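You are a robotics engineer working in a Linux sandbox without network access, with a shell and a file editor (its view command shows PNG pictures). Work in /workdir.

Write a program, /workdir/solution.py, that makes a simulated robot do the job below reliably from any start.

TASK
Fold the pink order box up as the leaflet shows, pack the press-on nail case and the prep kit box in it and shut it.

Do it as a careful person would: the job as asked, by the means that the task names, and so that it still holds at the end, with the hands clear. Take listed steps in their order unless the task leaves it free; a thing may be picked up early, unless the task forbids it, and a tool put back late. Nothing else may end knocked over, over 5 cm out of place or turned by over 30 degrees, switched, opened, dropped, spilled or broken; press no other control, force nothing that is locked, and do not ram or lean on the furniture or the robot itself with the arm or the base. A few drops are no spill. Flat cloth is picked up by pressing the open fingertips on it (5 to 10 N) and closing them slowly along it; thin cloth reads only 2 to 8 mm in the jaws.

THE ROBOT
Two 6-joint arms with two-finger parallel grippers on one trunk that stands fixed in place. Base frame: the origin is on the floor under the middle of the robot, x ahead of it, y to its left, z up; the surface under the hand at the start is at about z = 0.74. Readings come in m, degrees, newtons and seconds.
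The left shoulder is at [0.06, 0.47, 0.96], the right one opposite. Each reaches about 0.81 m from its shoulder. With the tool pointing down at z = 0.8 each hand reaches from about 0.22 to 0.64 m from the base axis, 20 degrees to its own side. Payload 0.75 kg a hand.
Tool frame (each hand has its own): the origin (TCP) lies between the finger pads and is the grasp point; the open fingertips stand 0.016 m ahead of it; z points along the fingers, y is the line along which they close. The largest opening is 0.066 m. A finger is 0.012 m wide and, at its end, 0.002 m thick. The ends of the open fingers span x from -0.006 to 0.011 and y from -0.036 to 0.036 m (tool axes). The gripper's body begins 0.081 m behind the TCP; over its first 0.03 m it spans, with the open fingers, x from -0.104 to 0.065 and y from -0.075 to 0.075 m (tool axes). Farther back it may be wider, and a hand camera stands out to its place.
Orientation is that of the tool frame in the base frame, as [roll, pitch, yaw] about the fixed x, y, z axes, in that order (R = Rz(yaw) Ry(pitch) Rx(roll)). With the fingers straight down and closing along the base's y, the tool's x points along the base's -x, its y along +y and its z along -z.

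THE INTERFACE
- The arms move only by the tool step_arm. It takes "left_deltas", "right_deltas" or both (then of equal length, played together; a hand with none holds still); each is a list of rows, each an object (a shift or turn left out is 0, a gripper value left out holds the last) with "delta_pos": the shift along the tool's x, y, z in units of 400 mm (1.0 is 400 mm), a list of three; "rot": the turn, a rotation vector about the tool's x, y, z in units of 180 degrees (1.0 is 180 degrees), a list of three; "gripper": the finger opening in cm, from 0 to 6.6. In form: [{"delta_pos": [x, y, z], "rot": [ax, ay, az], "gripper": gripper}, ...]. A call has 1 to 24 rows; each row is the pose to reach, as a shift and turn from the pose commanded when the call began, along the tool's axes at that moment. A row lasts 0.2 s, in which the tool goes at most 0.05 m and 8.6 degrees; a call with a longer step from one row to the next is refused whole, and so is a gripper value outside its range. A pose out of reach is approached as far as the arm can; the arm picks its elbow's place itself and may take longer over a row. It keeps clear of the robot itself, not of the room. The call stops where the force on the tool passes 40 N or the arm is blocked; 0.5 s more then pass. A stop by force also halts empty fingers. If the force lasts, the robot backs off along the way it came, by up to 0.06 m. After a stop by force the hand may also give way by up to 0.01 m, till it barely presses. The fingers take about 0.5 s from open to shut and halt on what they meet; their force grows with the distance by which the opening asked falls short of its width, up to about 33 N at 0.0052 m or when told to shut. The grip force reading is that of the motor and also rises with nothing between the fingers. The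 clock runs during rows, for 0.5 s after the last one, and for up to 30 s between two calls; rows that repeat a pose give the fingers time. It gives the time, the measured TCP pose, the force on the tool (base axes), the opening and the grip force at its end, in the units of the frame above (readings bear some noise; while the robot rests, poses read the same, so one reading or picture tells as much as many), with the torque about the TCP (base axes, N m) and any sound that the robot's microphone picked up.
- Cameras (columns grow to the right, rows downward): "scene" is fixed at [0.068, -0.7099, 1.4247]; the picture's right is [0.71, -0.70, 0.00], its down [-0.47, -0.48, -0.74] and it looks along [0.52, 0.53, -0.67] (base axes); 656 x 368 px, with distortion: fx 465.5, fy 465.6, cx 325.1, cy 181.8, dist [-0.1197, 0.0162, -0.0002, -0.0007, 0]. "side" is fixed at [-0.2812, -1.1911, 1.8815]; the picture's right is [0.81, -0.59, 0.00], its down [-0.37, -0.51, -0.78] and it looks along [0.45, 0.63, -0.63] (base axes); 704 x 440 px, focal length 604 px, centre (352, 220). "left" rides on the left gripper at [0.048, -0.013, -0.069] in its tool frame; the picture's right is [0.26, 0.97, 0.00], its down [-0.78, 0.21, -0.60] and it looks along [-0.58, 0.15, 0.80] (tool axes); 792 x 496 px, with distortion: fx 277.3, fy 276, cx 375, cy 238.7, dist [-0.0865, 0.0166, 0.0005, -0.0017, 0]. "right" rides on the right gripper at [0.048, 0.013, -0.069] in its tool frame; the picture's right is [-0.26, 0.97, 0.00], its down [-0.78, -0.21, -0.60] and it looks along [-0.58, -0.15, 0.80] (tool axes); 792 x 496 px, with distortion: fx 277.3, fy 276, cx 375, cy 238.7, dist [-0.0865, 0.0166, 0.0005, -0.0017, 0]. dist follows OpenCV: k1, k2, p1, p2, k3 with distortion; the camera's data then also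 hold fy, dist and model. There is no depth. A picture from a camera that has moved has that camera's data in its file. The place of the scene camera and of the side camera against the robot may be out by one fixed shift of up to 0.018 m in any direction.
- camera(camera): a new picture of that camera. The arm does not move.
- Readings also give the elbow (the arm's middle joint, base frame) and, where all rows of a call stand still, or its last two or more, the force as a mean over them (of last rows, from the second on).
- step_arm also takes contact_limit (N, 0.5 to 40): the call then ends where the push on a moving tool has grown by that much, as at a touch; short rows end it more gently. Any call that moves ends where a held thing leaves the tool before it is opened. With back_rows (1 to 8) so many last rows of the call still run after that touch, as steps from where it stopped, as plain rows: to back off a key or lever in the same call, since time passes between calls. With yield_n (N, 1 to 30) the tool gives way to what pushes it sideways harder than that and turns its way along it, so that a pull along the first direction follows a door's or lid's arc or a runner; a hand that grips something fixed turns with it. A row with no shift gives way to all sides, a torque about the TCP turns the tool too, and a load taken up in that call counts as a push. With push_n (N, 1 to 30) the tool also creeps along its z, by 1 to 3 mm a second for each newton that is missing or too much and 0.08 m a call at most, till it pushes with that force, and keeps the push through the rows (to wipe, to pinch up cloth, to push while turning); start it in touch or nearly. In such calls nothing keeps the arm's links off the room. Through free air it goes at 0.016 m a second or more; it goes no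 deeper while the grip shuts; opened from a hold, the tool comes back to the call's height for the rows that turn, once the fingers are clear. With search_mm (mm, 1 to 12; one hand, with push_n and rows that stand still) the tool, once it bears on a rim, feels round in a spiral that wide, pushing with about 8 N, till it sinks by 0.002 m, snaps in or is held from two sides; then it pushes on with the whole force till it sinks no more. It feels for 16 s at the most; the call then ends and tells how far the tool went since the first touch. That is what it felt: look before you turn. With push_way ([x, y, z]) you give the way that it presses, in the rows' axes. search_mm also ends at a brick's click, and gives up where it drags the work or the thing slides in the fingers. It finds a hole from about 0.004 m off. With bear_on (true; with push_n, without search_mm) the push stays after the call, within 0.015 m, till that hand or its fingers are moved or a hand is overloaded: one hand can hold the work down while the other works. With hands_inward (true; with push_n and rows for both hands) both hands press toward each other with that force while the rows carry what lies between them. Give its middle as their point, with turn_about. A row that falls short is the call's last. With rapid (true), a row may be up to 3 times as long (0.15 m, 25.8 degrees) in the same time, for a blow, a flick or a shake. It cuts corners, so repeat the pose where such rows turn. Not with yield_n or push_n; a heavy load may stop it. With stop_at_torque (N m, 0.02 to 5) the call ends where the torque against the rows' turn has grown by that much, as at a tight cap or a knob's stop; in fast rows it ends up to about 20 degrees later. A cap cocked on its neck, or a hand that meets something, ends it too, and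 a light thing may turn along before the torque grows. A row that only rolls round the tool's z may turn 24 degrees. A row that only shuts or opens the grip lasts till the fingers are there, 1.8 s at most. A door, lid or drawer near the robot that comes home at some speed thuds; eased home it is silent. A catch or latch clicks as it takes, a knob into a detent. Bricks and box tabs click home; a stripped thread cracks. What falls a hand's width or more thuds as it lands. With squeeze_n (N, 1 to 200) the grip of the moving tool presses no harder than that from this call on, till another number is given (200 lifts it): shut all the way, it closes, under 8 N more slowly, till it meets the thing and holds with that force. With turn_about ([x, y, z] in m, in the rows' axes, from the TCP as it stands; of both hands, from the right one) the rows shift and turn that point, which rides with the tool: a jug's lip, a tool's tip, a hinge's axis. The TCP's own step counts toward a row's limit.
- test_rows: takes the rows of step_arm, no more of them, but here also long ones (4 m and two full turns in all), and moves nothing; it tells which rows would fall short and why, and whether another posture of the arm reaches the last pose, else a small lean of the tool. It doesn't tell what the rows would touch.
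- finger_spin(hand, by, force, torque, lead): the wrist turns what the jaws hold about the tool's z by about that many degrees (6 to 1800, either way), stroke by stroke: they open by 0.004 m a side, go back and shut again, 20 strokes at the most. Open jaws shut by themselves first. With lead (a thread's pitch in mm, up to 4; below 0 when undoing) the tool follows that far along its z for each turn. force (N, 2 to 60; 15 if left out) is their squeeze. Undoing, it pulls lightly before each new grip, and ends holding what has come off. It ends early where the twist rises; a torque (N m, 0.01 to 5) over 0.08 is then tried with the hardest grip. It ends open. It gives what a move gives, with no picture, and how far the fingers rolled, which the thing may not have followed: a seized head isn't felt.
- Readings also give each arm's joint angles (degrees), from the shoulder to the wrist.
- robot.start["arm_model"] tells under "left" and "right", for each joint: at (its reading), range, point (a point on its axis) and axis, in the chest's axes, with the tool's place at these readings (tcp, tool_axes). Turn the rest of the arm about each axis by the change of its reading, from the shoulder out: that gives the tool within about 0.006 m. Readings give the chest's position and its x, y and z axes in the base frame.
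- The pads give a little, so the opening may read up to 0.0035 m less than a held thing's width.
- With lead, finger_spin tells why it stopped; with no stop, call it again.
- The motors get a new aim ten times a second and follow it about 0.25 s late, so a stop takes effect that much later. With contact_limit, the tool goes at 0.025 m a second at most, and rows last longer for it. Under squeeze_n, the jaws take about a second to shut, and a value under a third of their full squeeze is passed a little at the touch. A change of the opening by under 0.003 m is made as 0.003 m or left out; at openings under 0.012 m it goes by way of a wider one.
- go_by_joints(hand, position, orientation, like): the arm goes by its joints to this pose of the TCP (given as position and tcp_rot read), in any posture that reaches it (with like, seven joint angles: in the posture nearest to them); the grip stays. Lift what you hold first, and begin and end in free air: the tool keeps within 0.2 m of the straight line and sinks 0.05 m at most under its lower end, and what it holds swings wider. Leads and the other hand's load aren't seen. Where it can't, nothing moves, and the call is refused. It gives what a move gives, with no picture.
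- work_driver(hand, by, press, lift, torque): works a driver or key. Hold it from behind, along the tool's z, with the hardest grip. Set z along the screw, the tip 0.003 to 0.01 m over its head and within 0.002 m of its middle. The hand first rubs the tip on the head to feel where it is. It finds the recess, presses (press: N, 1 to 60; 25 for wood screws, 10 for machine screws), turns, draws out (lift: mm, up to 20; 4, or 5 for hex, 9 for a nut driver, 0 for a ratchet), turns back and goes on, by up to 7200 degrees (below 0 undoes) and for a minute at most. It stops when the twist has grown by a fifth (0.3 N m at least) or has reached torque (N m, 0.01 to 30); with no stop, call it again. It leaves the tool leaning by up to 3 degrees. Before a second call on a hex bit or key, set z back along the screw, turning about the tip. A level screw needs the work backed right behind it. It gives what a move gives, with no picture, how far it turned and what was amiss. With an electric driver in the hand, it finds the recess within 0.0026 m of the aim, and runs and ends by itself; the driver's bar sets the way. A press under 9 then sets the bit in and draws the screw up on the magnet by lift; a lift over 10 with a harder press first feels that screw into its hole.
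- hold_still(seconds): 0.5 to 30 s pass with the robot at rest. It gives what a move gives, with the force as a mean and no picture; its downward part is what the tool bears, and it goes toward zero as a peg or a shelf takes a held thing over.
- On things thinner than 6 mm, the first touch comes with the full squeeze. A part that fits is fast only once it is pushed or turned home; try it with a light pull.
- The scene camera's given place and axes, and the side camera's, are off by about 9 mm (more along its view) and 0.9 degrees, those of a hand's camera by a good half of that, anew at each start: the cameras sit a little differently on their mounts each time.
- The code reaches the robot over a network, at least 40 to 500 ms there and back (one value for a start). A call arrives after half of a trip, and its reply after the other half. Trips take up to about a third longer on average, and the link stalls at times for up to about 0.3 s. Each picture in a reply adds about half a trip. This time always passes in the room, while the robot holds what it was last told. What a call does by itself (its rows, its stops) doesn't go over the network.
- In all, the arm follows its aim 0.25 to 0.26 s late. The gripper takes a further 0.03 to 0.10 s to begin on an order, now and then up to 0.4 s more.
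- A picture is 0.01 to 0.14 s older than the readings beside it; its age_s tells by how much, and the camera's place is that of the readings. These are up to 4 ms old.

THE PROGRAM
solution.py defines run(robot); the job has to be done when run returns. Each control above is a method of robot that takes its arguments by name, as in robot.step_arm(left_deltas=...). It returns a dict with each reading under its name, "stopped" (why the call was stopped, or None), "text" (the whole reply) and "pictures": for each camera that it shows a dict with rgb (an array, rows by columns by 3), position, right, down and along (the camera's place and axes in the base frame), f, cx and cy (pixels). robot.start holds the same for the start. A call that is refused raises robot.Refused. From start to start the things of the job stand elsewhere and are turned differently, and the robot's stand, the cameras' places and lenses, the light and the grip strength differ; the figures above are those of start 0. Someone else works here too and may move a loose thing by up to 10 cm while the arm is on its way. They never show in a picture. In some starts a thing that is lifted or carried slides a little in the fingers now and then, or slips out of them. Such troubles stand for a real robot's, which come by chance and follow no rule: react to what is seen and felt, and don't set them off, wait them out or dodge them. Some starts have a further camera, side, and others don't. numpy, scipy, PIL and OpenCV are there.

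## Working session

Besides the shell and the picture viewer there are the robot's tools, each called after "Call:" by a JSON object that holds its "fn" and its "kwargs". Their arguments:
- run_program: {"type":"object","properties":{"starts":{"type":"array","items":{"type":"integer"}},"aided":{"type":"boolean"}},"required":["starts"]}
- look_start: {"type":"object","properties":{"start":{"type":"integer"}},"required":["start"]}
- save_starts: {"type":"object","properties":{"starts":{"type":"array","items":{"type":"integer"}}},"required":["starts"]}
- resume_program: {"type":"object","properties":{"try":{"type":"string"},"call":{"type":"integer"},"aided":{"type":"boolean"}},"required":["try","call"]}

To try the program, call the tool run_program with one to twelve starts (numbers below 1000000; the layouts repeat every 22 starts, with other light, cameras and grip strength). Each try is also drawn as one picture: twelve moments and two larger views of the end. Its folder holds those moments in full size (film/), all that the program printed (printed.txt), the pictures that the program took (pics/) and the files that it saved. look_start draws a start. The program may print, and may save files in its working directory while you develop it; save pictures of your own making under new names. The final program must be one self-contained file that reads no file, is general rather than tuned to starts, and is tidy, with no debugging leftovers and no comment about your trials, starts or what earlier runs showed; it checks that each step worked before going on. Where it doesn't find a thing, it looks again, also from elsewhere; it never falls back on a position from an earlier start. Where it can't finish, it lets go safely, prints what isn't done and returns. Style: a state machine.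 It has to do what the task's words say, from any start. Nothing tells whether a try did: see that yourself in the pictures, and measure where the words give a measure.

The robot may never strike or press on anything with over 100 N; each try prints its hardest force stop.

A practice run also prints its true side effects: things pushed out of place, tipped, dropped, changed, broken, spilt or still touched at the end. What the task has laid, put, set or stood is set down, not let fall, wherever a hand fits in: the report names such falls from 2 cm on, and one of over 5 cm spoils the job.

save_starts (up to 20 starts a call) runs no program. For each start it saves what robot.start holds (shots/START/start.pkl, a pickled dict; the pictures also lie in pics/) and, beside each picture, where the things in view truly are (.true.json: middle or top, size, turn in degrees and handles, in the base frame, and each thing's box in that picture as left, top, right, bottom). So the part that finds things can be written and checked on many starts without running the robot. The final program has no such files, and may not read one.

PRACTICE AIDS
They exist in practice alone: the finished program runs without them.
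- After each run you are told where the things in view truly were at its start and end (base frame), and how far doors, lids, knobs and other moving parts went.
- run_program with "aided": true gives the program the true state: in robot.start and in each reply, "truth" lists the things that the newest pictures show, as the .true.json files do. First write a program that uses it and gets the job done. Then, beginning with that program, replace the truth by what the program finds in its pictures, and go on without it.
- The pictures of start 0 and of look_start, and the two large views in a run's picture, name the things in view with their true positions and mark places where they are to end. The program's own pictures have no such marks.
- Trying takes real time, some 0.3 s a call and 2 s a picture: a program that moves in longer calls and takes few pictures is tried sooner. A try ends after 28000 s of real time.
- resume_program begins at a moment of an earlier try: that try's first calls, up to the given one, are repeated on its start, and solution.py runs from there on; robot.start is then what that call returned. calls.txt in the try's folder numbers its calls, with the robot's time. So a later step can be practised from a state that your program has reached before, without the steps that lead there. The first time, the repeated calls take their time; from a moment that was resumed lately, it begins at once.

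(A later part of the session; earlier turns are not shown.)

Call:
{"fn": "run_program", "kwargs": {"starts": [107,236,243,244,245,250,251,256,257,259,262,263], "aided": true}}

```text
start 107: the program ran to its end; ended at 1162 s after 424 calls; force stops 0; side effects: none; picture: runs/067_start107/film.png
truly, at the start (base frame, m): pink order box middle [0.343, -0.155, 0.741], turned -86.0 degrees; press-on nail case middle [0.287, 0.14, 0.754], turned -87.0 degrees; pink order box inside top [0.344, -0.155, 0.743], turned -86.0 degrees; prep kit box middle [0.361, 0.14, 0.754], turned -95.0 degrees; order board middle [0.325, 0.14, 0.743], turned -90.0 degrees; pink order box right side middle [0.351, -0.27, 0.741], turned to -0.0 degrees (shut 90.0, open 0.0); pink order box back wall middle [0.438, -0.148, 0.741], turned to -0.0 degrees (shut 90.0, open 0.0); pink order box right back ear middle [0.443, -0.263, 0.741], turned to 0.0 degrees (shut 90.0, open 0.0); pink order box right front ear middle [0.259, -0.276, 0.741], turned to -0.0 degrees (shut 90.0, open 0.0); pink order box front wall middle [0.248, -0.162, 0.741], turned to -0.0 degrees (shut 90.0, open 0.0); pink order box lid middle [0.527, -0.142, 0.741], turned to -0.0 degrees (shut 90.0, open 0.0); pink order box right lid wing middle [0.538, -0.244, 0.741], turned to 0.0 degrees (shut 90.0, open 0.0); pink order box left back ear middle [0.427, -0.034, 0.741], turned to 0.0 degrees (shut 90.0, open 0.0); pink order box left side middle [0.334, -0.04, 0.741], turned to -0.0 degrees (shut 90.0, open 0.0); pink order box wall top middle [0.216, -0.164, 0.741], turned to -0.0 degrees (shut 90.0, open 0.0); pink order box inner wall middle [0.185, -0.166, 0.741], turned to -0.0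 degrees (shut 90.0, open 0.0)
truly, at the end (base frame, m): pink order box middle [0.305, -0.111, 0.741], turned 180.0 degrees; press-on nail case middle [0.308, -0.096, 0.751], turned -180.0 degrees; pink order box inside top [0.305, -0.113, 0.743], turned 180.0 degrees; prep kit box middle [0.308, -0.151, 0.751], turned -180.0 degrees; pink order box wall top middle [0.305, -0.048, 0.799], turned to 87.4 degrees (shut 90.0, open 0.0); pink order box front wall middle [0.306, -0.045, 0.77], turned to 89.5 degrees (shut 90.0, open 0.0); pink order box back wall middle [0.305, -0.179, 0.77], turned to 87.8 degrees (shut 90.0, open 0.0); pink order box lid flap middle [0.305, -0.056, 0.776], turned to 88.0 degrees (shut 90.0, open 0.0); pink order box inner wall middle [0.305, -0.052, 0.771], turned to 91.8 degrees (shut 90.0, open 0.0); pink order box left front ear middle [0.363, -0.048, 0.77], turned to 89.6 degrees (shut 90.0, open 0.0); pink order box left back ear middle [0.362, -0.175, 0.77], turned to 89.5 degrees (shut 90.0, open 0.0); pink order box right front ear middle [0.248, -0.048, 0.77], turned to 89.6 degrees (shut 90.0, open 0.0); pink order box right back ear middle [0.248, -0.175, 0.77], turned to 89.5 degrees (shut 90.0, open 0.0); pink order box lid middle [0.305, -0.119, 0.799], turned to 91.7 degrees (shut 90.0, open 0.0); order board middle [0.327, 0.15, 0.743], turned -90.0 degrees; pink order box left lid wing middle [0.386, -0.116, 0.778], turned to 94.1 degrees (shut 90.0, open 0.0)
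truly, parts that move: pink order box right side turns from 90 (shut) to 0 (open) degrees: -0 at the start, -0 to 153.1 on the way, 89.9 at the end; pink order box back wall turns from 90 (shut) to 0 (open) degrees: -0 at the start, -2.5 to 90.5 on the way, 87.8 at the end; pink order box right back ear turns from 90 (shut) to 0 (open) degrees: 0 at the start, -52.7 to 148.1 on the way, 89.5 at the end; pink order box right front ear turns from 90 (shut) to 0 (open) degrees: -0 at the start, -52.7 to 149.6 on the way, 89.6 at the end; pink order box front wall turns from 90 (shut) to 0 (open) degrees: -0 at the start, -0.8 to 90.5 on the way, 89.5 at the end; pink order box lid turns from 90 (shut) to 0 (open) degrees: -0 at the start, -0.2 to 91.7 on the way, 91.7 at the end; pink order box right lid wing turns from 90 (shut) to 0 (open) degrees: 0 at the start, 0 to 156.1 on the way, 92.8 at the end; pink order box left back ear turns from 90 (shut) to 0 (open) degrees: 0 at the start, -38.1 to 145.4 on the way, 89.5 at the end
SAB [False]
Setback while trying to fold the sides up: the card's edge slipped off the fingertip
Setback while trying to fold the sides up: the card's edge slipped off the fingertip
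Setback while trying to fold the sides up: the card's edge slipped off the fingertip
The box is folded, packed and shut.

start 236: the program ran to its end; ended at 1276 s after 486 calls; force stops 7, the hardest at 56 N; side effects: order board was pushed out of place; picture: runs/067_start236/film.png
truly, at the start (base frame, m): pink order box middle [0.321, -0.055, 0.741], turned -88.0 degrees; press-on nail case middle [0.287, 0.24, 0.754], turned -87.0 degrees; pink order box inside top [0.323, -0.055, 0.743], turned -88.0 degrees; prep kit box middle [0.361, 0.24, 0.754], turned -95.0 degrees; pink order box right side middle [0.325, -0.17, 0.741], turned to -0.0 degrees (shut 90.0, open 0.0); pink order box back wall middle [0.416, -0.052, 0.741], turned to -0.0 degrees (shut 90.0, open 0.0); pink order box right back ear middle [0.417, -0.167, 0.741], turned to 0.0 degrees (shut 90.0, open 0.0); pink order box front wall middle [0.226, -0.058, 0.741], turned to -0.0 degrees (shut 90.0, open 0.0); pink order box right front ear middle [0.232, -0.173, 0.741], turned to -0.0 degrees (shut 90.0, open 0.0); pink order box wall top middle [0.194, -0.059, 0.741], turned to -0.0 degrees (shut 90.0, open 0.0); order board middle [0.325, 0.24, 0.743], turned -90.0 degrees; pink order box left side middle [0.317, 0.06, 0.741], turned to -0.0 degrees (shut 90.0, open 0.0); pink order box inner wall middle [0.162, -0.06, 0.741], turned to -0.0 degrees (shut 90.0, open 0.0); pink order box left back ear middle [0.41, 0.063, 0.741], turned to 0.0 degrees (shut 90.0, open 0.0); pink order box lid middle [0.506, -0.049, 0.741], turned to -0.0 degrees (shut 90.0, open 0.0); pink order box right lid wing middle [0.512, -0.152, 0.741], turned to 0.0 degrees (shut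 90.0, open 0.0)
truly, at the end (base frame, m): pink order box middle [0.298, -0.116, 0.741], turned 179.0 degrees; press-on nail case middle [0.297, -0.088, 0.751], turned 179.0 degrees; pink order box inside top [0.298, -0.118, 0.743], turned 179.0 degrees; prep kit box middle [0.313, -0.136, 0.751], turned 178.0 degrees; pink order box lid flap middle [0.294, -0.293, 0.877], turned to 57.8 degrees (shut 90.0, open 0.0); pink order box lid middle [0.294, -0.271, 0.804], turned to 48.1 degrees (shut 90.0, open 0.0); pink order box wall top middle [0.299, -0.053, 0.799], turned to 85.1 degrees (shut 90.0, open 0.0); pink order box right lid wing middle [0.214, -0.253, 0.817], turned to 94.2 degrees (shut 90.0, open 0.0); pink order box left lid wing middle [0.375, -0.257, 0.817], turned to 94.8 degrees (shut 90.0, open 0.0); pink order box front wall middle [0.299, -0.049, 0.77], turned to 89.5 degrees (shut 90.0, open 0.0); pink order box inner wall middle [0.299, -0.056, 0.771], turned to 94.1 degrees (shut 90.0, open 0.0); pink order box right front ear middle [0.242, -0.052, 0.77], turned to 89.6 degrees (shut 90.0, open 0.0); pink order box left front ear middle [0.356, -0.054, 0.77], turned to 89.6 degrees (shut 90.0, open 0.0); pink order box right back ear middle [0.24, -0.18, 0.77], turned to 87.2 degrees (shut 90.0, open 0.0); pink order box left back ear middle [0.353, -0.183, 0.77], turned to 85.5 degrees (shut 90.0, open 0.0); pink order box back wall middle [0.296, -0.211, 0.746], turned to 10.0 degrees (shut 90.0, open 0.0)
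truly, parts that move: pink order box right side turns from 90 (shut) to 0 (open) degrees: -0 at the start, -0 to 152.3 on the way, 90.9 at the end; pink order box back wall turns from 90 (shut) to 0 (open) degrees: -0 at the start, -1.5 to 90.4 on the way, 10 at the end; pink order box right back ear turns from 90 (shut) to 0 (open) degrees: 0 at the start, -50.1 to 149.7 on the way, 87.2 at the end; pink order box front wall turns from 90 (shut) to 0 (open) degrees: -0 at the start, -0.8 to 90.5 on the way, 89.5 at the end; pink order box right front ear turns from 90 (shut) to 0 (open) degrees: -0 at the start, -50.2 to 149.7 on the way, 89.6 at the end; pink order box wall top turns from 90 (shut) to 0 (open) degrees: -0 at the start, -0.1 to 98.4 on the way, 85.1 at the end; pink order box left side turns from 90 (shut) to 0 (open) degrees: -0 at the start, -0 to 151.4 on the way, 90.5 at the end; pink order box inner wall turns from 90 (shut) to 0 (open) degrees: -0 at the start, -0 to 109.5 on the way, 94.1 at the end
SAB [True]
Setback while trying to shut the lid: the left hand holds 0.0 mm
Setback while trying to shut the lid: stopped in row 2 (right hand): the force on the tool passed its limit at 54 N (the readings are from after the stop); the 
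Setback while trying to shut the lid: stopped in row 7 (right hand): the force on the tool passed its limit at 50 N (the readings are from after the stop); the 
Setback while trying to shut the lid: stopped in row 2 (right hand): the force on the tool passed its limit at 52 N (the readings are from after the stop); the 
Setback while trying to shut the lid: stopped in row 7 (right hand): the force on the tool passed its limit at 40 N (the readings are from after the stop); the 
Setback while trying to shut the lid: the box cannot be made out
Setback while trying to shut the lid: stopped in row 2 (right hand): the force on the tool passed its limit at 56 N (the readings are from after the stop); the 
Setback while trying to shut the lid: stopped in row 2 (right hand): the force on the tool passed its limit at 43 N (the readings are from after the stop); the 
Setback while trying to shut the lid: stopped in row 23 (right hand): the force on the tool passed its limit at 45 N (the readings are from after the stop); the
Setback while trying to shut the lid: the box cannot be made out
Stopped: too many tries. Not done: shut the lid; press the lid home; slide the board back

start 243: the program ran to its end; ended at 1166 s after 407 calls; force stops 0; side effects: none; picture: runs/067_start243/film.png
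truly, at the start (base frame, m): pink order box middle [0.36, -0.261, 0.741], turned -93.0 degrees; press-on nail case middle [0.287, 0.04, 0.754], turned -87.0 degrees; pink order box inside top [0.361, -0.262, 0.743], turned -93.0 degrees; prep kit box middle [0.361, 0.04, 0.754], turned -95.0 degrees; order board middle [0.325, 0.04, 0.743], turned -90.0 degrees; pink order box left front ear middle [0.274, -0.141, 0.741], turned to -0.0 degrees (shut 90.0, open 0.0); pink order box left side middle [0.366, -0.146, 0.741], turned to -0.0 degrees (shut 90.0, open 0.0); pink order box right back ear middle [0.446, -0.382, 0.741], turned to 0.0 degrees (shut 90.0, open 0.0); pink order box right side middle [0.353, -0.376, 0.741], turned to -0.0 degrees (shut 90.0, open 0.0); pink order box left back ear middle [0.459, -0.152, 0.741], turned to 0.0 degrees (shut 90.0, open 0.0); pink order box back wall middle [0.455, -0.267, 0.741], turned to -0.0 degrees (shut 90.0, open 0.0); pink order box right lid wing middle [0.542, -0.375, 0.741], turned to 0.0 degrees (shut 90.0, open 0.0); pink order box right front ear middle [0.261, -0.371, 0.741], turned to -0.0 degrees (shut 90.0, open 0.0); pink order box front wall middle [0.265, -0.256, 0.741], turned to -0.0 degrees (shut 90.0, open 0.0); pink order box wall top middle [0.233, -0.254, 0.741], turned to -0.0 degrees (shut 90.0, open 0.0); pink order box lid middle [0.545, -0.272, 0.741], turned to -0.0 degrees (shut 90.0, open 0.0)
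truly, at the end (base frame, m): pink order box middle [0.305, -0.112, 0.741], turned -180.0 degrees; press-on nail case middle [0.308, -0.096, 0.751], turned -180.0 degrees; pink order box inside top [0.305, -0.114, 0.743], turned -180.0 degrees; prep kit box middle [0.311, -0.15, 0.751], turned 180.0 degrees; pink order box wall top middle [0.305, -0.049, 0.799], turned to 89.7 degrees (shut 90.0, open 0.0); pink order box front wall middle [0.305, -0.046, 0.77], turned to 89.5 degrees (shut 90.0, open 0.0); order board middle [0.324, 0.062, 0.743], turned -90.0 degrees; pink order box back wall middle [0.305, -0.18, 0.77], turned to 87.8 degrees (shut 90.0, open 0.0); pink order box lid flap middle [0.305, -0.057, 0.776], turned to 87.8 degrees (shut 90.0, open 0.0); pink order box inner wall middle [0.305, -0.053, 0.77], turned to 89.8 degrees (shut 90.0, open 0.0); pink order box left front ear middle [0.362, -0.049, 0.77], turned to 89.6 degrees (shut 90.0, open 0.0); pink order box right front ear middle [0.248, -0.049, 0.77], turned to 89.6 degrees (shut 90.0, open 0.0); pink order box left back ear middle [0.363, -0.176, 0.77], turned to 89.5 degrees (shut 90.0, open 0.0); pink order box right back ear middle [0.249, -0.176, 0.77], turned to 89.5 degrees (shut 90.0, open 0.0); pink order box lid middle [0.305, -0.12, 0.799], turned to 91.6 degrees (shut 90.0, open 0.0); pink order box left lid wing middle [0.385, -0.116, 0.778], turned to 95.2 degrees (shut 90.0, open 0.0)
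truly, parts that move: pink order box left front ear turns from 90 (shut) to 0 (open) degrees: -0 at the start, -41.4 to 145.4 on the way, 89.6 at the end; pink order box left side turns from 90 (shut) to 0 (open) degrees: -0 at the start, -0 to 150 on the way, 89.8 at the end; pink order box right back ear turns from 90 (shut) to 0 (open) degrees: 0 at the start, -59.9 to 149.1 on the way, 89.5 at the end; pink order box right side turns from 90 (shut) to 0 (open) degrees: -0 at the start, -0 to 155.2 on the way, 90.5 at the end; pink order box left back ear turns from 90 (shut) to 0 (open) degrees: 0 at the start, -41.3 to 145.5 on the way, 89.5 at the end; pink order box back wall turns from 90 (shut) to 0 (open) degrees: -0 at the start, -1.4 to 90.5 on the way, 87.8 at the end; pink order box right lid wing turns from 90 (shut) to 0 (open) degrees: 0 at the start, 0 to 158.8 on the way, 94.6 at the end; pink order box right front ear turns from 90 (shut) to 0 (open) degrees: -0 at the start, -59.9 to 149.9 on the way, 89.6 at the end
SAB [False]
The box is folded, packed and shut.

start 244: the program ran to its end; ended at 1156 s after 425 calls; force stops 0; side effects: none; picture: runs/067_start244/film.png
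truly, at the start (base frame, m): pink order box middle [0.389, -0.212, 0.741], turned -97.0 degrees; press-on nail case middle [0.337, 0.09, 0.754], turned -87.0 degrees; pink order box inside top [0.391, -0.212, 0.743], turned -97.0 degrees; prep kit box middle [0.411, 0.09, 0.754], turned -95.0 degrees; order board middle [0.375, 0.09, 0.743], turned -90.0 degrees; pink order box left front ear middle [0.311, -0.087, 0.741], turned to -0.0 degrees (shut 90.0, open 0.0); pink order box left side middle [0.403, -0.098, 0.741], turned to -0.0 degrees (shut 90.0, open 0.0); pink order box right front ear middle [0.283, -0.315, 0.741], turned to -0.0 degrees (shut 90.0, open 0.0); pink order box front wall middle [0.294, -0.2, 0.741], turned to -0.0 degrees (shut 90.0, open 0.0); pink order box right side middle [0.375, -0.326, 0.741], turned to -0.0 degrees (shut 90.0, open 0.0); pink order box wall top middle [0.263, -0.197, 0.741], turned to -0.0 degrees (shut 90.0, open 0.0); pink order box left back ear middle [0.495, -0.109, 0.741], turned to 0.0 degrees (shut 90.0, open 0.0); pink order box inner wall middle [0.231, -0.193, 0.741], turned to -0.0 degrees (shut 90.0, open 0.0); pink order box right back ear middle [0.467, -0.337, 0.741], turned to 0.0 degrees (shut 90.0, open 0.0); pink order box back wall middle [0.483, -0.223, 0.741], turned to -0.0 degrees (shut 90.0, open 0.0); pink order box left lid wing middle [0.588, -0.132, 0.741], turned to 0.0 degrees (shut 90.0, open 0.0)
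truly, at the end (base frame, m): pink order box middle [0.306, -0.11, 0.741], turned 180.0 degrees; press-on nail case middle [0.31, -0.093, 0.751], turned 179.0 degrees; pink order box inside top [0.306, -0.111, 0.743], turned 180.0 degrees; prep kit box middle [0.311, -0.147, 0.751], turned -179.0 degrees; pink order box wall top middle [0.307, -0.046, 0.799], turned to 88.3 degrees (shut 90.0, open 0.0); pink order box front wall middle [0.307, -0.043, 0.77], turned to 89.5 degrees (shut 90.0, open 0.0); pink order box lid flap middle [0.307, -0.054, 0.776], turned to 88.0 degrees (shut 90.0, open 0.0); pink order box inner wall middle [0.307, -0.05, 0.771], turned to 91.1 degrees (shut 90.0, open 0.0); pink order box back wall middle [0.306, -0.177, 0.77], turned to 87.7 degrees (shut 90.0, open 0.0); pink order box right front ear middle [0.25, -0.046, 0.77], turned to 89.6 degrees (shut 90.0, open 0.0); pink order box left front ear middle [0.364, -0.047, 0.77], turned to 89.6 degrees (shut 90.0, open 0.0); pink order box left back ear middle [0.363, -0.174, 0.77], turned to 89.5 degrees (shut 90.0, open 0.0); pink order box right back ear middle [0.249, -0.173, 0.77], turned to 89.5 degrees (shut 90.0, open 0.0); order board middle [0.377, 0.094, 0.743], turned -91.0 degrees; pink order box lid middle [0.306, -0.117, 0.799], turned to 91.6 degrees (shut 90.0, open 0.0); pink order box left lid wing middle [0.387, -0.114, 0.778], turned to 92.7 degrees (shut 90.0, open 0.0)
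truly, parts that move: pink order box left front ear turns from 90 (shut) to 0 (open) degrees: -0 at the start, -41.3 to 145.9 on the way, 89.6 at the end; pink order box left side turns from 90 (shut) to 0 (open) degrees: -0 at the start, -0 to 150 on the way, 89.9 at the end; pink order box right front ear turns from 90 (shut) to 0 (open) degrees: -0 at the start, -41.9 to 150.1 on the way, 89.6 at the end; pink order box front wall turns from 90 (shut) to 0 (open) degrees: -0 at the start, -1.3 to 90.4 on the way, 89.5 at the end; pink order box right side turns from 90 (shut) to 0 (open) degrees: -0 at the start, -0 to 150.1 on the way, 90 at the end; pink order box wall top turns from 90 (shut) to 0 (open) degrees: -0 at the start, -0.1 to 98.2 on the way, 88.3 at the end; pink order box left back ear turns from 90 (shut) to 0 (open) degrees: 0 at the start, -41.2 to 145.4 on the way, 89.5 at the end; pink order box inner wall turns from 90 (shut) to 0 (open) degrees: -0 at the start, -0 to 109.5 on the way, 91.1 at the end
SAB [False]
Setback while trying to fold the sides up: the fingertip missed the card's edge
The box is folded, packed and shut.

start 245: the program ran to its end; ended at 1262 s after 468 calls; force stops 0; side effects: none; picture: runs/067_start245/film.png
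truly, at the start (base frame, m): pink order box middle [0.338, -0.107, 0.741], turned -92.0 degrees; press-on nail case middle [0.287, 0.19, 0.754], turned -87.0 degrees; pink order box inside top [0.34, -0.107, 0.743], turned -92.0 degrees; prep kit box middle [0.361, 0.19, 0.754], turned -95.0 degrees; order board middle [0.325, 0.19, 0.743], turned -90.0 degrees; pink order box left side middle [0.342, 0.008, 0.741], turned to -0.0 degrees (shut 90.0, open 0.0); pink order box left back ear middle [0.434, 0.005, 0.741], turned to 0.0 degrees (shut 90.0, open 0.0); pink order box left front ear middle [0.249, 0.011, 0.741], turned to -0.0 degrees (shut 90.0, open 0.0); pink order box right side middle [0.335, -0.222, 0.741], turned to -0.0 degrees (shut 90.0, open 0.0); pink order box front wall middle [0.243, -0.104, 0.741], turned to -0.0 degrees (shut 90.0, open 0.0); pink order box right front ear middle [0.242, -0.219, 0.741], turned to -0.0 degrees (shut 90.0, open 0.0); pink order box left lid wing middle [0.53, -0.01, 0.741], turned to 0.0 degrees (shut 90.0, open 0.0); pink order box wall top middle [0.211, -0.103, 0.741], turned to -0.0 degrees (shut 90.0, open 0.0); pink order box back wall middle [0.434, -0.11, 0.741], turned to -0.0 degrees (shut 90.0, open 0.0); pink order box right back ear middle [0.427, -0.225, 0.741], turned to 0.0 degrees (shut 90.0, open 0.0); pink order box inner wall middle [0.18, -0.102, 0.741], turned to -0.0 degrees (shut 90.0, open 0.0)
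truly, at the end (base frame, m): pink order box middle [0.309, -0.111, 0.741], turned 179.0 degrees; press-on nail case middle [0.313, -0.094, 0.751], turned 180.0 degrees; pink order box inside top [0.309, -0.113, 0.743], turned 179.0 degrees; prep kit box middle [0.315, -0.147, 0.751], turned 179.0 degrees; pink order box wall top middle [0.31, -0.047, 0.799], turned to 89.3 degrees (shut 90.0, open 0.0); pink order box front wall middle [0.31, -0.044, 0.77], turned to 89.5 degrees (shut 90.0, open 0.0); pink order box lid flap middle [0.309, -0.055, 0.776], turned to 87.0 degrees (shut 90.0, open 0.0); pink order box inner wall middle [0.309, -0.051, 0.77], turned to 91.1 degrees (shut 90.0, open 0.0); pink order box back wall middle [0.308, -0.179, 0.77], turned to 87.8 degrees (shut 90.0, open 0.0); pink order box right front ear middle [0.252, -0.047, 0.77], turned to 89.6 degrees (shut 90.0, open 0.0); pink order box left front ear middle [0.367, -0.048, 0.77], turned to 89.6 degrees (shut 90.0, open 0.0); pink order box right back ear middle [0.251, -0.174, 0.77], turned to 89.5 degrees (shut 90.0, open 0.0); pink order box left back ear middle [0.365, -0.175, 0.77], turned to 89.5 degrees (shut 90.0, open 0.0); pink order box lid middle [0.309, -0.118, 0.799], turned to 91.6 degrees (shut 90.0, open 0.0); pink order box right lid wing middle [0.228, -0.114, 0.778], turned to 92.7 degrees (shut 90.0, open 0.0); pink order box left lid wing middle [0.389, -0.116, 0.778], turned to 94.6 degrees (shut 90.0, open 0.0)
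truly, parts that move: pink order box left side turns from 90 (shut) to 0 (open) degrees: -0 at the start, -0 to 147.8 on the way, 89.9 at the end; pink order box left back ear turns from 90 (shut) to 0 (open) degrees: 0 at the start, -31.9 to 146.3 on the way, 89.5 at the end; pink order box left front ear turns from 90 (shut) to 0 (open) degrees: -0 at the start, -32 to 143.2 on the way, 89.6 at the end; pink order box right side turns from 90 (shut) to 0 (open) degrees: -0 at the start, -0 to 151 on the way, 89.9 at the end; pink order box front wall turns from 90 (shut) to 0 (open) degrees: -0 at the start, -0.1 to 90.5 on the way, 89.5 at the end; pink order box right front ear turns from 90 (shut) to 0 (open) degrees: -0 at the start, -45.4 to 149.6 on the way, 89.6 at the end; pink order box left lid wing turns from 90 (shut) to 0 (open) degrees: 0 at the start, 0 to 158.5 on the way, 94.6 at the end; pink order box wall top turns from 90 (shut) to 0 (open) degrees: -0 at the start, -0.2 to 98.3 on the way, 89.3 at the end
SAB [False]
Setback while trying to fold the sides up: the card's edge slipped off the fingertip
Setback while trying to fold the sides up: the card's edge slipped off the fingertip
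Setback while trying to fold the sides up: the card's edge slipped off the fingertip
Setback while trying to fold the sides up: the card's edge slipped off the fingertip
Setback while trying to fold the sides up: the card's edge slipped off the fingertip
Setback while trying to fold the sides up: the card's edge slipped off the fingertip
The box is folded, packed and shut.

start 250: the program ran to its end; ended at 1389 s after 489 calls; force stops 2, the hardest at 40 N; side effects: none; picture: runs/067_start250/film.png
truly, at the start (base frame, m): pink order box middle [0.37, -0.149, 0.741], turned -89.0 degrees; press-on nail case middle [0.287, 0.14, 0.754], turned -87.0 degrees; pink order box inside top [0.372, -0.149, 0.743], turned -89.0 degrees; prep kit box middle [0.361, 0.14, 0.754], turned -95.0 degrees; pink order box right side middle [0.373, -0.265, 0.741], turned to -0.0 degrees (shut 90.0, open 0.0); pink order box right back ear middle [0.465, -0.262, 0.741], turned to 0.0 degrees (shut 90.0, open 0.0); pink order box back wall middle [0.465, -0.147, 0.741], turned to -0.0 degrees (shut 90.0, open 0.0); pink order box right front ear middle [0.28, -0.267, 0.741], turned to -0.0 degrees (shut 90.0, open 0.0); pink order box front wall middle [0.275, -0.152, 0.741], turned to -0.0 degrees (shut 90.0, open 0.0); pink order box right lid wing middle [0.561, -0.248, 0.741], turned to 0.0 degrees (shut 90.0, open 0.0); pink order box lid middle [0.555, -0.145, 0.741], turned to -0.0 degrees (shut 90.0, open 0.0); order board middle [0.325, 0.14, 0.743], turned -90.0 degrees; pink order box wall top middle [0.243, -0.152, 0.741], turned to -0.0 degrees (shut 90.0, open 0.0); pink order box left side middle [0.367, -0.034, 0.741], turned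 to -0.0 degrees (shut 90.0, open 0.0); pink order box left back ear middle [0.46, -0.032, 0.741], turned to 0.0 degrees (shut 90.0, open 0.0); pink order box inner wall middle [0.212, -0.153, 0.741], turned to -0.0 degrees (shut 90.0, open 0.0)
truly, at the end (base frame, m): pink order box middle [0.304, -0.109, 0.741], turned -180.0 degrees; press-on nail case middle [0.308, -0.092, 0.751], turned -179.0 degrees; pink order box inside top [0.304, -0.111, 0.743], turned -180.0 degrees; prep kit box middle [0.309, -0.144, 0.751], turned -179.0 degrees; pink order box wall top middle [0.304, -0.045, 0.799], turned to 87.6 degrees (shut 90.0, open 0.0); pink order box front wall middle [0.304, -0.042, 0.77], turned to 89.5 degrees (shut 90.0, open 0.0); pink order box lid flap middle [0.304, -0.054, 0.776], turned to 88.1 degrees (shut 90.0, open 0.0); pink order box back wall middle [0.305, -0.177, 0.77], turned to 87.8 degrees (shut 90.0, open 0.0); pink order box inner wall middle [0.304, -0.049, 0.771], turned to 91.7 degrees (shut 90.0, open 0.0); pink order box right front ear middle [0.247, -0.046, 0.77], turned to 89.6 degrees (shut 90.0, open 0.0); pink order box left front ear middle [0.361, -0.045, 0.77], turned to 89.6 degrees (shut 90.0, open 0.0); pink order box left back ear middle [0.362, -0.172, 0.77], turned to 89.5 degrees (shut 90.0, open 0.0); pink order box right back ear middle [0.247, -0.173, 0.77], turned to 89.5 degrees (shut 90.0, open 0.0); pink order box lid middle [0.304, -0.116, 0.799], turned to 91.6 degrees (shut 90.0, open 0.0); order board middle [0.329, 0.149, 0.743], turned -89.0 degrees; pink order box left lid wing middle [0.385, -0.112, 0.778], turned to 92.4 degrees (shut 90.0, open 0.0)
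truly, parts that move: pink order box right side turns from 90 (shut) to 0 (open) degrees: -0 at the start, -0 to 149.6 on the way, 90 at the end; pink order box right back ear turns from 90 (shut) to 0 (open) degrees: 0 at the start, -39.8 to 149.6 on the way, 89.5 at the end; pink order box back wall turns from 90 (shut) to 0 (open) degrees: -0 at the start, -2.1 to 90.5 on the way, 87.8 at the end; pink order box right front ear turns from 90 (shut) to 0 (open) degrees: -0 at the start, -39.9 to 149.7 on the way, 89.6 at the end; pink order box front wall turns from 90 (shut) to 0 (open) degrees: -0 at the start, -0.7 to 90.4 on the way, 89.5 at the end; pink order box right lid wing turns from 90 (shut) to 0 (open) degrees: 0 at the start, 0 to 159.5 on the way, 95.1 at the end; pink order box lid turns from 90 (shut) to 0 (open) degrees: -0 at the start, -0.2 to 91.7 on the way, 91.6 at the end; pink order box wall top turns from 90 (shut) to 0 (open) degrees: -0 at the start, -0.2 to 98.3 on the way, 87.6 at the end
SAB [False]
Setback while trying to fold the sides up: the card's edge slipped off the fingertip
Setback while trying to fold the sides up: the card's edge slipped off the fingertip
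Setback while trying to fold the sides up: the card's edge slipped off the fingertip
Setback while trying to fold the sides up: stopped in row 4 (left hand): the force on the tool passed its limit at 40 N (the readings are from after the stop); 
Setback while trying to fold the sides up: stopped in row 5 (left hand): the force on the tool passed its limit at 40 N (the readings are from after the stop); 
Setback while trying to fold the sides up: the card's edge slipped off the fingertip
Setback while trying to fold the sides up: the card's edge slipped off the fingertip
The box is folded, packed and shut.

start 251: the program ran to its end; ended at 1092 s after 385 calls; force stops 0; side effects: none; picture: runs/067_start251/film.png
truly, at the start (base frame, m): pink order box middle [0.357, -0.25, 0.741], turned -95.0 degrees; press-on nail case middle [0.287, 0.04, 0.754], turned -87.0 degrees; pink order box inside top [0.359, -0.25, 0.743], turned -95.0 degrees; prep kit box middle [0.361, 0.04, 0.754], turned -95.0 degrees; order board middle [0.325, 0.04, 0.743], turned -90.0 degrees; pink order box left side middle [0.367, -0.135, 0.741], turned to -0.0 degrees (shut 90.0, open 0.0); pink order box right side middle [0.347, -0.365, 0.741], turned to -0.0 degrees (shut 90.0, open 0.0); pink order box right front ear middle [0.255, -0.356, 0.741], turned to -0.0 degrees (shut 90.0, open 0.0); pink order box left front ear middle [0.275, -0.127, 0.741], turned to -0.0 degrees (shut 90.0, open 0.0); pink order box left back ear middle [0.459, -0.144, 0.741], turned to 0.0 degrees (shut 90.0, open 0.0); pink order box right back ear middle [0.439, -0.373, 0.741], turned to 0.0 degrees (shut 90.0, open 0.0); pink order box front wall middle [0.262,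 -0.241, 0.741], turned to -0.0 degrees (shut 90.0, open 0.0); pink order box wall top middle [0.23, -0.239, 0.741], turned to -0.0 degrees (shut 90.0, open 0.0); pink order box inner wall middle [0.199, -0.236, 0.741], turned to -0.0 degrees (shut 90.0, open 0.0); pink order box back wall middle [0.452, -0.258, 0.741], turned to -0.0 degrees (shut 90.0, open 0.0); pink order box left lid wing middle [0.554, -0.164, 0.741], turned to 0.0 degrees (shut 90.0, open 0.0)
truly, at the end (base frame, m): pink order box middle [0.317, -0.113, 0.741], turned 179.0 degrees; press-on nail case middle [0.319, -0.094, 0.751], turned -179.0 degrees; pink order box inside top [0.317, -0.115, 0.743], turned 179.0 degrees; prep kit box middle [0.341, -0.142, 0.758], turned -179.0 degrees; pink order box wall top middle [0.318, -0.049, 0.799], turned to 88.4 degrees (shut 90.0, open 0.0); pink order box front wall middle [0.318, -0.046, 0.77], turned to 89.5 degrees (shut 90.0, open 0.0); order board middle [0.33, 0.064, 0.743], turned -90.0 degrees; pink order box lid flap middle [0.318, -0.058, 0.776], turned to 88.1 degrees (shut 90.0, open 0.0); pink order box back wall middle [0.316, -0.181, 0.77], turned to 87.8 degrees (shut 90.0, open 0.0); pink order box inner wall middle [0.318, -0.053, 0.771], turned to 90.9 degrees (shut 90.0, open 0.0); pink order box right front ear middle [0.261, -0.049, 0.77], turned to 89.6 degrees (shut 90.0, open 0.0); pink order box left front ear middle [0.375, -0.05, 0.77], turned to 89.6 degrees (shut 90.0, open 0.0); pink order box left back ear middle [0.373, -0.177, 0.77], turned to 89.5 degrees (shut 90.0, open 0.0); pink order box right back ear middle [0.259, -0.175, 0.77], turned to 89.5 degrees (shut 90.0, open 0.0); pink order box lid middle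 [0.317, -0.12, 0.799], turned to 91.6 degrees (shut 90.0, open 0.0); pink order box left lid wing middle [0.397, -0.118, 0.778], turned to 93.8 degrees (shut 90.0, open 0.0)
truly, parts that move: pink order box left side turns from 90 (shut) to 0 (open) degrees: -0 at the start, -0 to 151.4 on the way, 89.2 at the end; pink order box right side turns from 90 (shut) to 0 (open) degrees: -0 at the start, -0 to 147.1 on the way, 89.9 at the end; pink order box right front ear turns from 90 (shut) to 0 (open) degrees: -0 at the start, -28.6 to 150.3 on the way, 89.6 at the end; pink order box left front ear turns from 90 (shut) to 0 (open) degrees: -0 at the start, -46.7 to 145.3 on the way, 89.6 at the end; pink order box left back ear turns from 90 (shut) to 0 (open) degrees: 0 at the start, -46.7 to 145.4 on the way, 89.5 at the end; pink order box right back ear turns from 90 (shut) to 0 (open) degrees: 0 at the start, -28.5 to 148.6 on the way, 89.5 at the end; pink order box front wall turns from 90 (shut) to 0 (open) degrees: -0 at the start, -1.6 to 90.4 on the way, 89.5 at the end; pink order box wall top turns from 90 (shut) to 0 (open) degrees: -0 at the start, -0.1 to 98.2 on the way, 88.4 at the end
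SAB [True]
The box is folded, packed and shut.

start 256: the program ran to its end; ended at 1125 s after 402 calls; force stops 0; side effects: none; picture: runs/067_start256/film.png
truly, at the start (base frame, m): pink order box middle [0.324, -0.212, 0.741], turned -96.0 degrees; press-on nail case middle [0.287, 0.09, 0.754], turned -87.0 degrees; pink order box inside top [0.325, -0.212, 0.743], turned -96.0 degrees; prep kit box middle [0.361, 0.09, 0.754], turned -95.0 degrees; pink order box back wall middle [0.418, -0.222, 0.741], turned to -0.0 degrees (shut 90.0, open 0.0); pink order box right back ear middle [0.404, -0.336, 0.741], turned to 0.0 degrees (shut 90.0, open 0.0); pink order box right side middle [0.311, -0.326, 0.741], turned to -0.0 degrees (shut 90.0, open 0.0); pink order box lid middle [0.508, -0.231, 0.741], turned to -0.0 degrees (shut 90.0, open 0.0); pink order box right lid wing middle [0.5, -0.334, 0.741], turned to 0.0 degrees (shut 90.0, open 0.0); pink order box left back ear middle [0.428, -0.107, 0.741], turned to 0.0 degrees (shut 90.0, open 0.0); pink order box left side middle [0.336, -0.097, 0.741], turned to -0.0 degrees (shut 90.0, open 0.0); pink order box front wall middle [0.229, -0.201, 0.741], turned to -0.0 degrees (shut 90.0, open 0.0); pink order box left lid wing middle [0.522, -0.129, 0.741], turned to 0.0 degrees (shut 90.0, open 0.0); pink order box right front ear middle [0.219, -0.316, 0.741], turned to -0.0 degrees (shut 90.0, open 0.0); pink order box wall top middle [0.197, -0.198, 0.741], turned to -0.0 degrees (shut 90.0, open 0.0); pink order box lid flap middle [0.593, -0.24, 0.741], turned to -0.0 degrees (shut 90.0, open 0.0)
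truly, at the end (base frame, m): pink order box middle [0.303, -0.113, 0.741], turned 179.0 degrees; press-on nail case middle [0.306, -0.096, 0.751], turned 179.0 degrees; pink order box inside top [0.303, -0.115, 0.743], turned 179.0 degrees; prep kit box middle [0.308, -0.15, 0.751], turned 179.0 degrees; pink order box wall top middle [0.305, -0.05, 0.799], turned to 89.1 degrees (shut 90.0, open 0.0); pink order box front wall middle [0.305, -0.046, 0.77], turned to 89.5 degrees (shut 90.0, open 0.0); pink order box back wall middle [0.302, -0.181, 0.77], turned to 87.7 degrees (shut 90.0, open 0.0); pink order box lid flap middle [0.304, -0.057, 0.776], turned to 86.9 degrees (shut 90.0, open 0.0); pink order box inner wall middle [0.304, -0.053, 0.77], turned to 91.4 degrees (shut 90.0, open 0.0); order board middle [0.327, 0.102, 0.743], turned -90.0 degrees; pink order box right front ear middle [0.248, -0.049, 0.77], turned to 89.6 degrees (shut 90.0, open 0.0); pink order box left front ear middle [0.362, -0.051, 0.77], turned to 89.6 degrees (shut 90.0, open 0.0); pink order box left back ear middle [0.36, -0.177, 0.77], turned to 89.5 degrees (shut 90.0, open 0.0); pink order box right back ear middle [0.245, -0.176, 0.77], turned to 89.5 degrees (shut 90.0, open 0.0); pink order box lid middle [0.303, -0.12, 0.799], turned to 91.7 degrees (shut 90.0, open 0.0); pink order box left lid wing middle [0.384, -0.118, 0.778], turned to 93.1 degrees (shut 90.0, open 0.0)
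truly, parts that move: pink order box back wall turns from 90 (shut) to 0 (open) degrees: -0 at the start, -1.5 to 90.5 on the way, 87.7 at the end; pink order box right back ear turns from 90 (shut) to 0 (open) degrees: 0 at the start, -63.9 to 149.4 on the way, 89.5 at the end; pink order box right side turns from 90 (shut) to 0 (open) degrees: -0 at the start, -0 to 156.4 on the way, 90.3 at the end; pink order box lid turns from 90 (shut) to 0 (open) degrees: -0 at the start, -0.2 to 91.7 on the way, 91.7 at the end; pink order box right lid wing turns from 90 (shut) to 0 (open) degrees: 0 at the start, 0 to 154.7 on the way, 91.9 at the end; pink order box left back ear turns from 90 (shut) to 0 (open) degrees: 0 at the start, -54.3 to 145.1 on the way, 89.5 at the end; pink order box left side turns from 90 (shut) to 0 (open) degrees: -0 at the start, -0 to 153.4 on the way, 89.7 at the end; pink order box front wall turns from 90 (shut) to 0 (open) degrees: -0 at the start, -2.1 to 90.4 on the way, 89.5 at the end
SAB [False]
The box is folded, packed and shut.

start 257: the program ran to its end; ended at 1327 s after 438 calls; force stops 0; side effects: none; picture: runs/067_start257/film.png
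truly, at the start (base frame, m): pink order box middle [0.29, -0.211, 0.741], turned -95.0 degrees; press-on nail case middle [0.285, 0.096, 0.754], turned -86.0 degrees; pink order box inside top [0.292, -0.212, 0.743], turned -95.0 degrees; prep kit box middle [0.359, 0.098, 0.754], turned -94.0 degrees; order board middle [0.323, 0.097, 0.743], turned -89.0 degrees; pink order box left side middle [0.299, -0.097, 0.741], turned to -0.0 degrees (shut 90.0, open 0.0); pink order box left back ear middle [0.391, -0.104, 0.741], turned to 0.0 degrees (shut 90.0, open 0.0); pink order box back wall middle [0.385, -0.219, 0.741], turned to -0.0 degrees (shut 90.0, open 0.0); pink order box right back ear middle [0.373, -0.333, 0.741], turned to 0.0 degrees (shut 90.0, open 0.0); pink order box right side middle [0.281, -0.326, 0.741], turned to -0.0 degrees (shut 90.0, open 0.0); pink order box left front ear middle [0.207, -0.089, 0.741], turned to -0.0 degrees (shut 90.0, open 0.0); pink order box lid middle [0.475, -0.226, 0.741], turned to -0.0 degrees (shut 90.0, open 0.0); pink order box left lid wing middle [0.486, -0.124, 0.741], turned to 0.0 degrees (shut 90.0, open 0.0); pink order box front wall middle [0.195, -0.204, 0.741], turned to -0.0 degrees (shut 90.0, open 0.0); pink order box right lid wing middle [0.469, -0.329, 0.741], turned to 0.0 degrees (shut 90.0, open 0.0); pink order box right front ear middle [0.188, -0.319, 0.741], turned to -0.0 degrees (shut 90.0, open 0.0)
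truly, at the end (base frame, m): pink order box middle [0.304, -0.112, 0.741], turned 179.0 degrees; press-on nail case middle [0.306, -0.092, 0.751], turned 180.0 degrees; pink order box inside top [0.304, -0.114, 0.743], turned 179.0 degrees; prep kit box middle [0.308, -0.146, 0.751], turned -180.0 degrees; pink order box wall top middle [0.304, -0.048, 0.799], turned to 87.8 degrees (shut 90.0, open 0.0); pink order box back wall middle [0.303, -0.18, 0.77], turned to 87.8 degrees (shut 90.0, open 0.0); pink order box front wall middle [0.304, -0.045, 0.77], turned to 89.5 degrees (shut 90.0, open 0.0); pink order box lid flap middle [0.304, -0.057, 0.776], turned to 88.1 degrees (shut 90.0, open 0.0); pink order box inner wall middle [0.304, -0.052, 0.771], turned to 91.4 degrees (shut 90.0, open 0.0); order board middle [0.323, 0.11, 0.743], turned -89.0 degrees; pink order box left back ear middle [0.36, -0.176, 0.77], turned to 89.5 degrees (shut 90.0, open 0.0); pink order box right front ear middle [0.247, -0.048, 0.77], turned to 89.6 degrees (shut 90.0, open 0.0); pink order box right back ear middle [0.246, -0.175, 0.77], turned to 89.5 degrees (shut 90.0, open 0.0); pink order box left front ear middle [0.361, -0.049, 0.77], turned to 89.6 degrees (shut 90.0, open 0.0); pink order box lid middle [0.304, -0.119, 0.799], turned to 91.6 degrees (shut 90.0, open 0.0); pink order box left lid wing middle [0.384, -0.117, 0.778], turned to 94.2 degrees (shut 90.0, open 0.0)
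truly, parts that move: pink order box left side turns from 90 (shut) to 0 (open) degrees: -0 at the start, -0 to 151.4 on the way, 90 at the end; pink order box left back ear turns from 90 (shut) to 0 (open) degrees: 0 at the start, -46.6 to 146.1 on the way, 89.5 at the end; pink order box back wall turns from 90 (shut) to 0 (open) degrees: -0 at the start, -1.4 to 90.5 on the way, 87.8 at the end; pink order box right back ear turns from 90 (shut) to 0 (open) degrees: 0 at the start, -58.3 to 149.5 on the way, 89.5 at the end; pink order box right side turns from 90 (shut) to 0 (open) degrees: -0 at the start, -0 to 154.8 on the way, 90.4 at the end; pink order box left front ear turns from 90 (shut) to 0 (open) degrees: -0 at the start, -46.7 to 146.4 on the way, 89.6 at the end; pink order box lid turns from 90 (shut) to 0 (open) degrees: -0 at the start, -0.2 to 91.6 on the way, 91.6 at the end; pink order box left lid wing turns from 90 (shut) to 0 (open) degrees: 0 at the start, 0 to 157.8 on the way, 94.2 at the end
SAB [False]
Setback while trying to find the blank: the blank is not seen by both hands
Setback while trying to fold the sides up: the card's edge slipped off the fingertip
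Setback while trying to fold the sides up: the card's edge slipped off the fingertip
The box is folded, packed and shut.

start 259: the program ran to its end; ended at 1415 s after 522 calls; force stops 1, the hardest at 40 N; side effects: none; picture: runs/067_start259/film.png
truly, at the start (base frame, m): pink order box middle [0.412, -0.2, 0.741], turned -95.0 degrees; press-on nail case middle [0.337, 0.09, 0.754], turned -87.0 degrees; pink order box inside top [0.414, -0.2, 0.743], turned -95.0 degrees; prep kit box middle [0.411, 0.09, 0.754], turned -95.0 degrees; pink order box right back ear middle [0.495, -0.322, 0.741], turned to 0.0 degrees (shut 90.0, open 0.0); pink order box right side middle [0.403, -0.315, 0.741], turned to -0.0 degrees (shut 90.0, open 0.0); pink order box back wall middle [0.507, -0.208, 0.741], turned to -0.0 degrees (shut 90.0, open 0.0); pink order box right lid wing middle [0.591, -0.318, 0.741], turned to 0.0 degrees (shut 90.0, open 0.0); pink order box right front ear middle [0.31, -0.307, 0.741], turned to -0.0 degrees (shut 90.0, open 0.0); pink order box lid middle [0.597, -0.215, 0.741], turned to -0.0 degrees (shut 90.0, open 0.0); pink order box front wall middle [0.317, -0.192, 0.741], turned to -0.0 degrees (shut 90.0, open 0.0); order board middle [0.375, 0.09, 0.743], turned -90.0 degrees; pink order box wall top middle [0.285, -0.19, 0.741], turned to -0.0 degrees (shut 90.0, open 0.0); pink order box left back ear middle [0.514, -0.093, 0.741], turned to 0.0 degrees (shut 90.0, open 0.0); pink order box left side middle [0.422, -0.085, 0.741], turned to -0.0 degrees (shut 90.0, open 0.0); pink order box lid flap middle [0.682, -0.222, 0.741], turned to -0.0 degrees (shut 90.0, open 0.0)
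truly, at the end (base frame, m): pink order box middle [0.306, -0.118, 0.741], turned 180.0 degrees; press-on nail case middle [0.311, -0.102, 0.751], turned -180.0 degrees; pink order box inside top [0.306, -0.12, 0.743], turned 180.0 degrees; prep kit box middle [0.312, -0.153, 0.751], turned -179.0 degrees; pink order box wall top middle [0.307, -0.054, 0.799], turned to 88.2 degrees (shut 90.0, open 0.0); pink order box front wall middle [0.307, -0.051, 0.77], turned to 89.5 degrees (shut 90.0, open 0.0); pink order box lid flap middle [0.307, -0.063, 0.776], turned to 88.0 degrees (shut 90.0, open 0.0); pink order box inner wall middle [0.307, -0.058, 0.771], turned to 91.1 degrees (shut 90.0, open 0.0); pink order box back wall middle [0.306, -0.186, 0.77], turned to 87.8 degrees (shut 90.0, open 0.0); pink order box right front ear middle [0.25, -0.054, 0.77], turned to 89.6 degrees (shut 90.0, open 0.0); pink order box left front ear middle [0.364, -0.055, 0.77], turned to 89.6 degrees (shut 90.0, open 0.0); pink order box right back ear middle [0.249, -0.181, 0.77], turned to 89.5 degrees (shut 90.0, open 0.0); pink order box left back ear middle [0.363, -0.182, 0.77], turned to 89.5 degrees (shut 90.0, open 0.0); order board middle [0.378, 0.104, 0.743], turned -90.0 degrees; pink order box lid middle [0.306, -0.125, 0.799], turned to 91.7 degrees (shut 90.0, open 0.0); pink order box right lid wing middle [0.226, -0.121, 0.778], turned to 94.3 degrees (shut 90.0, open 0.0)
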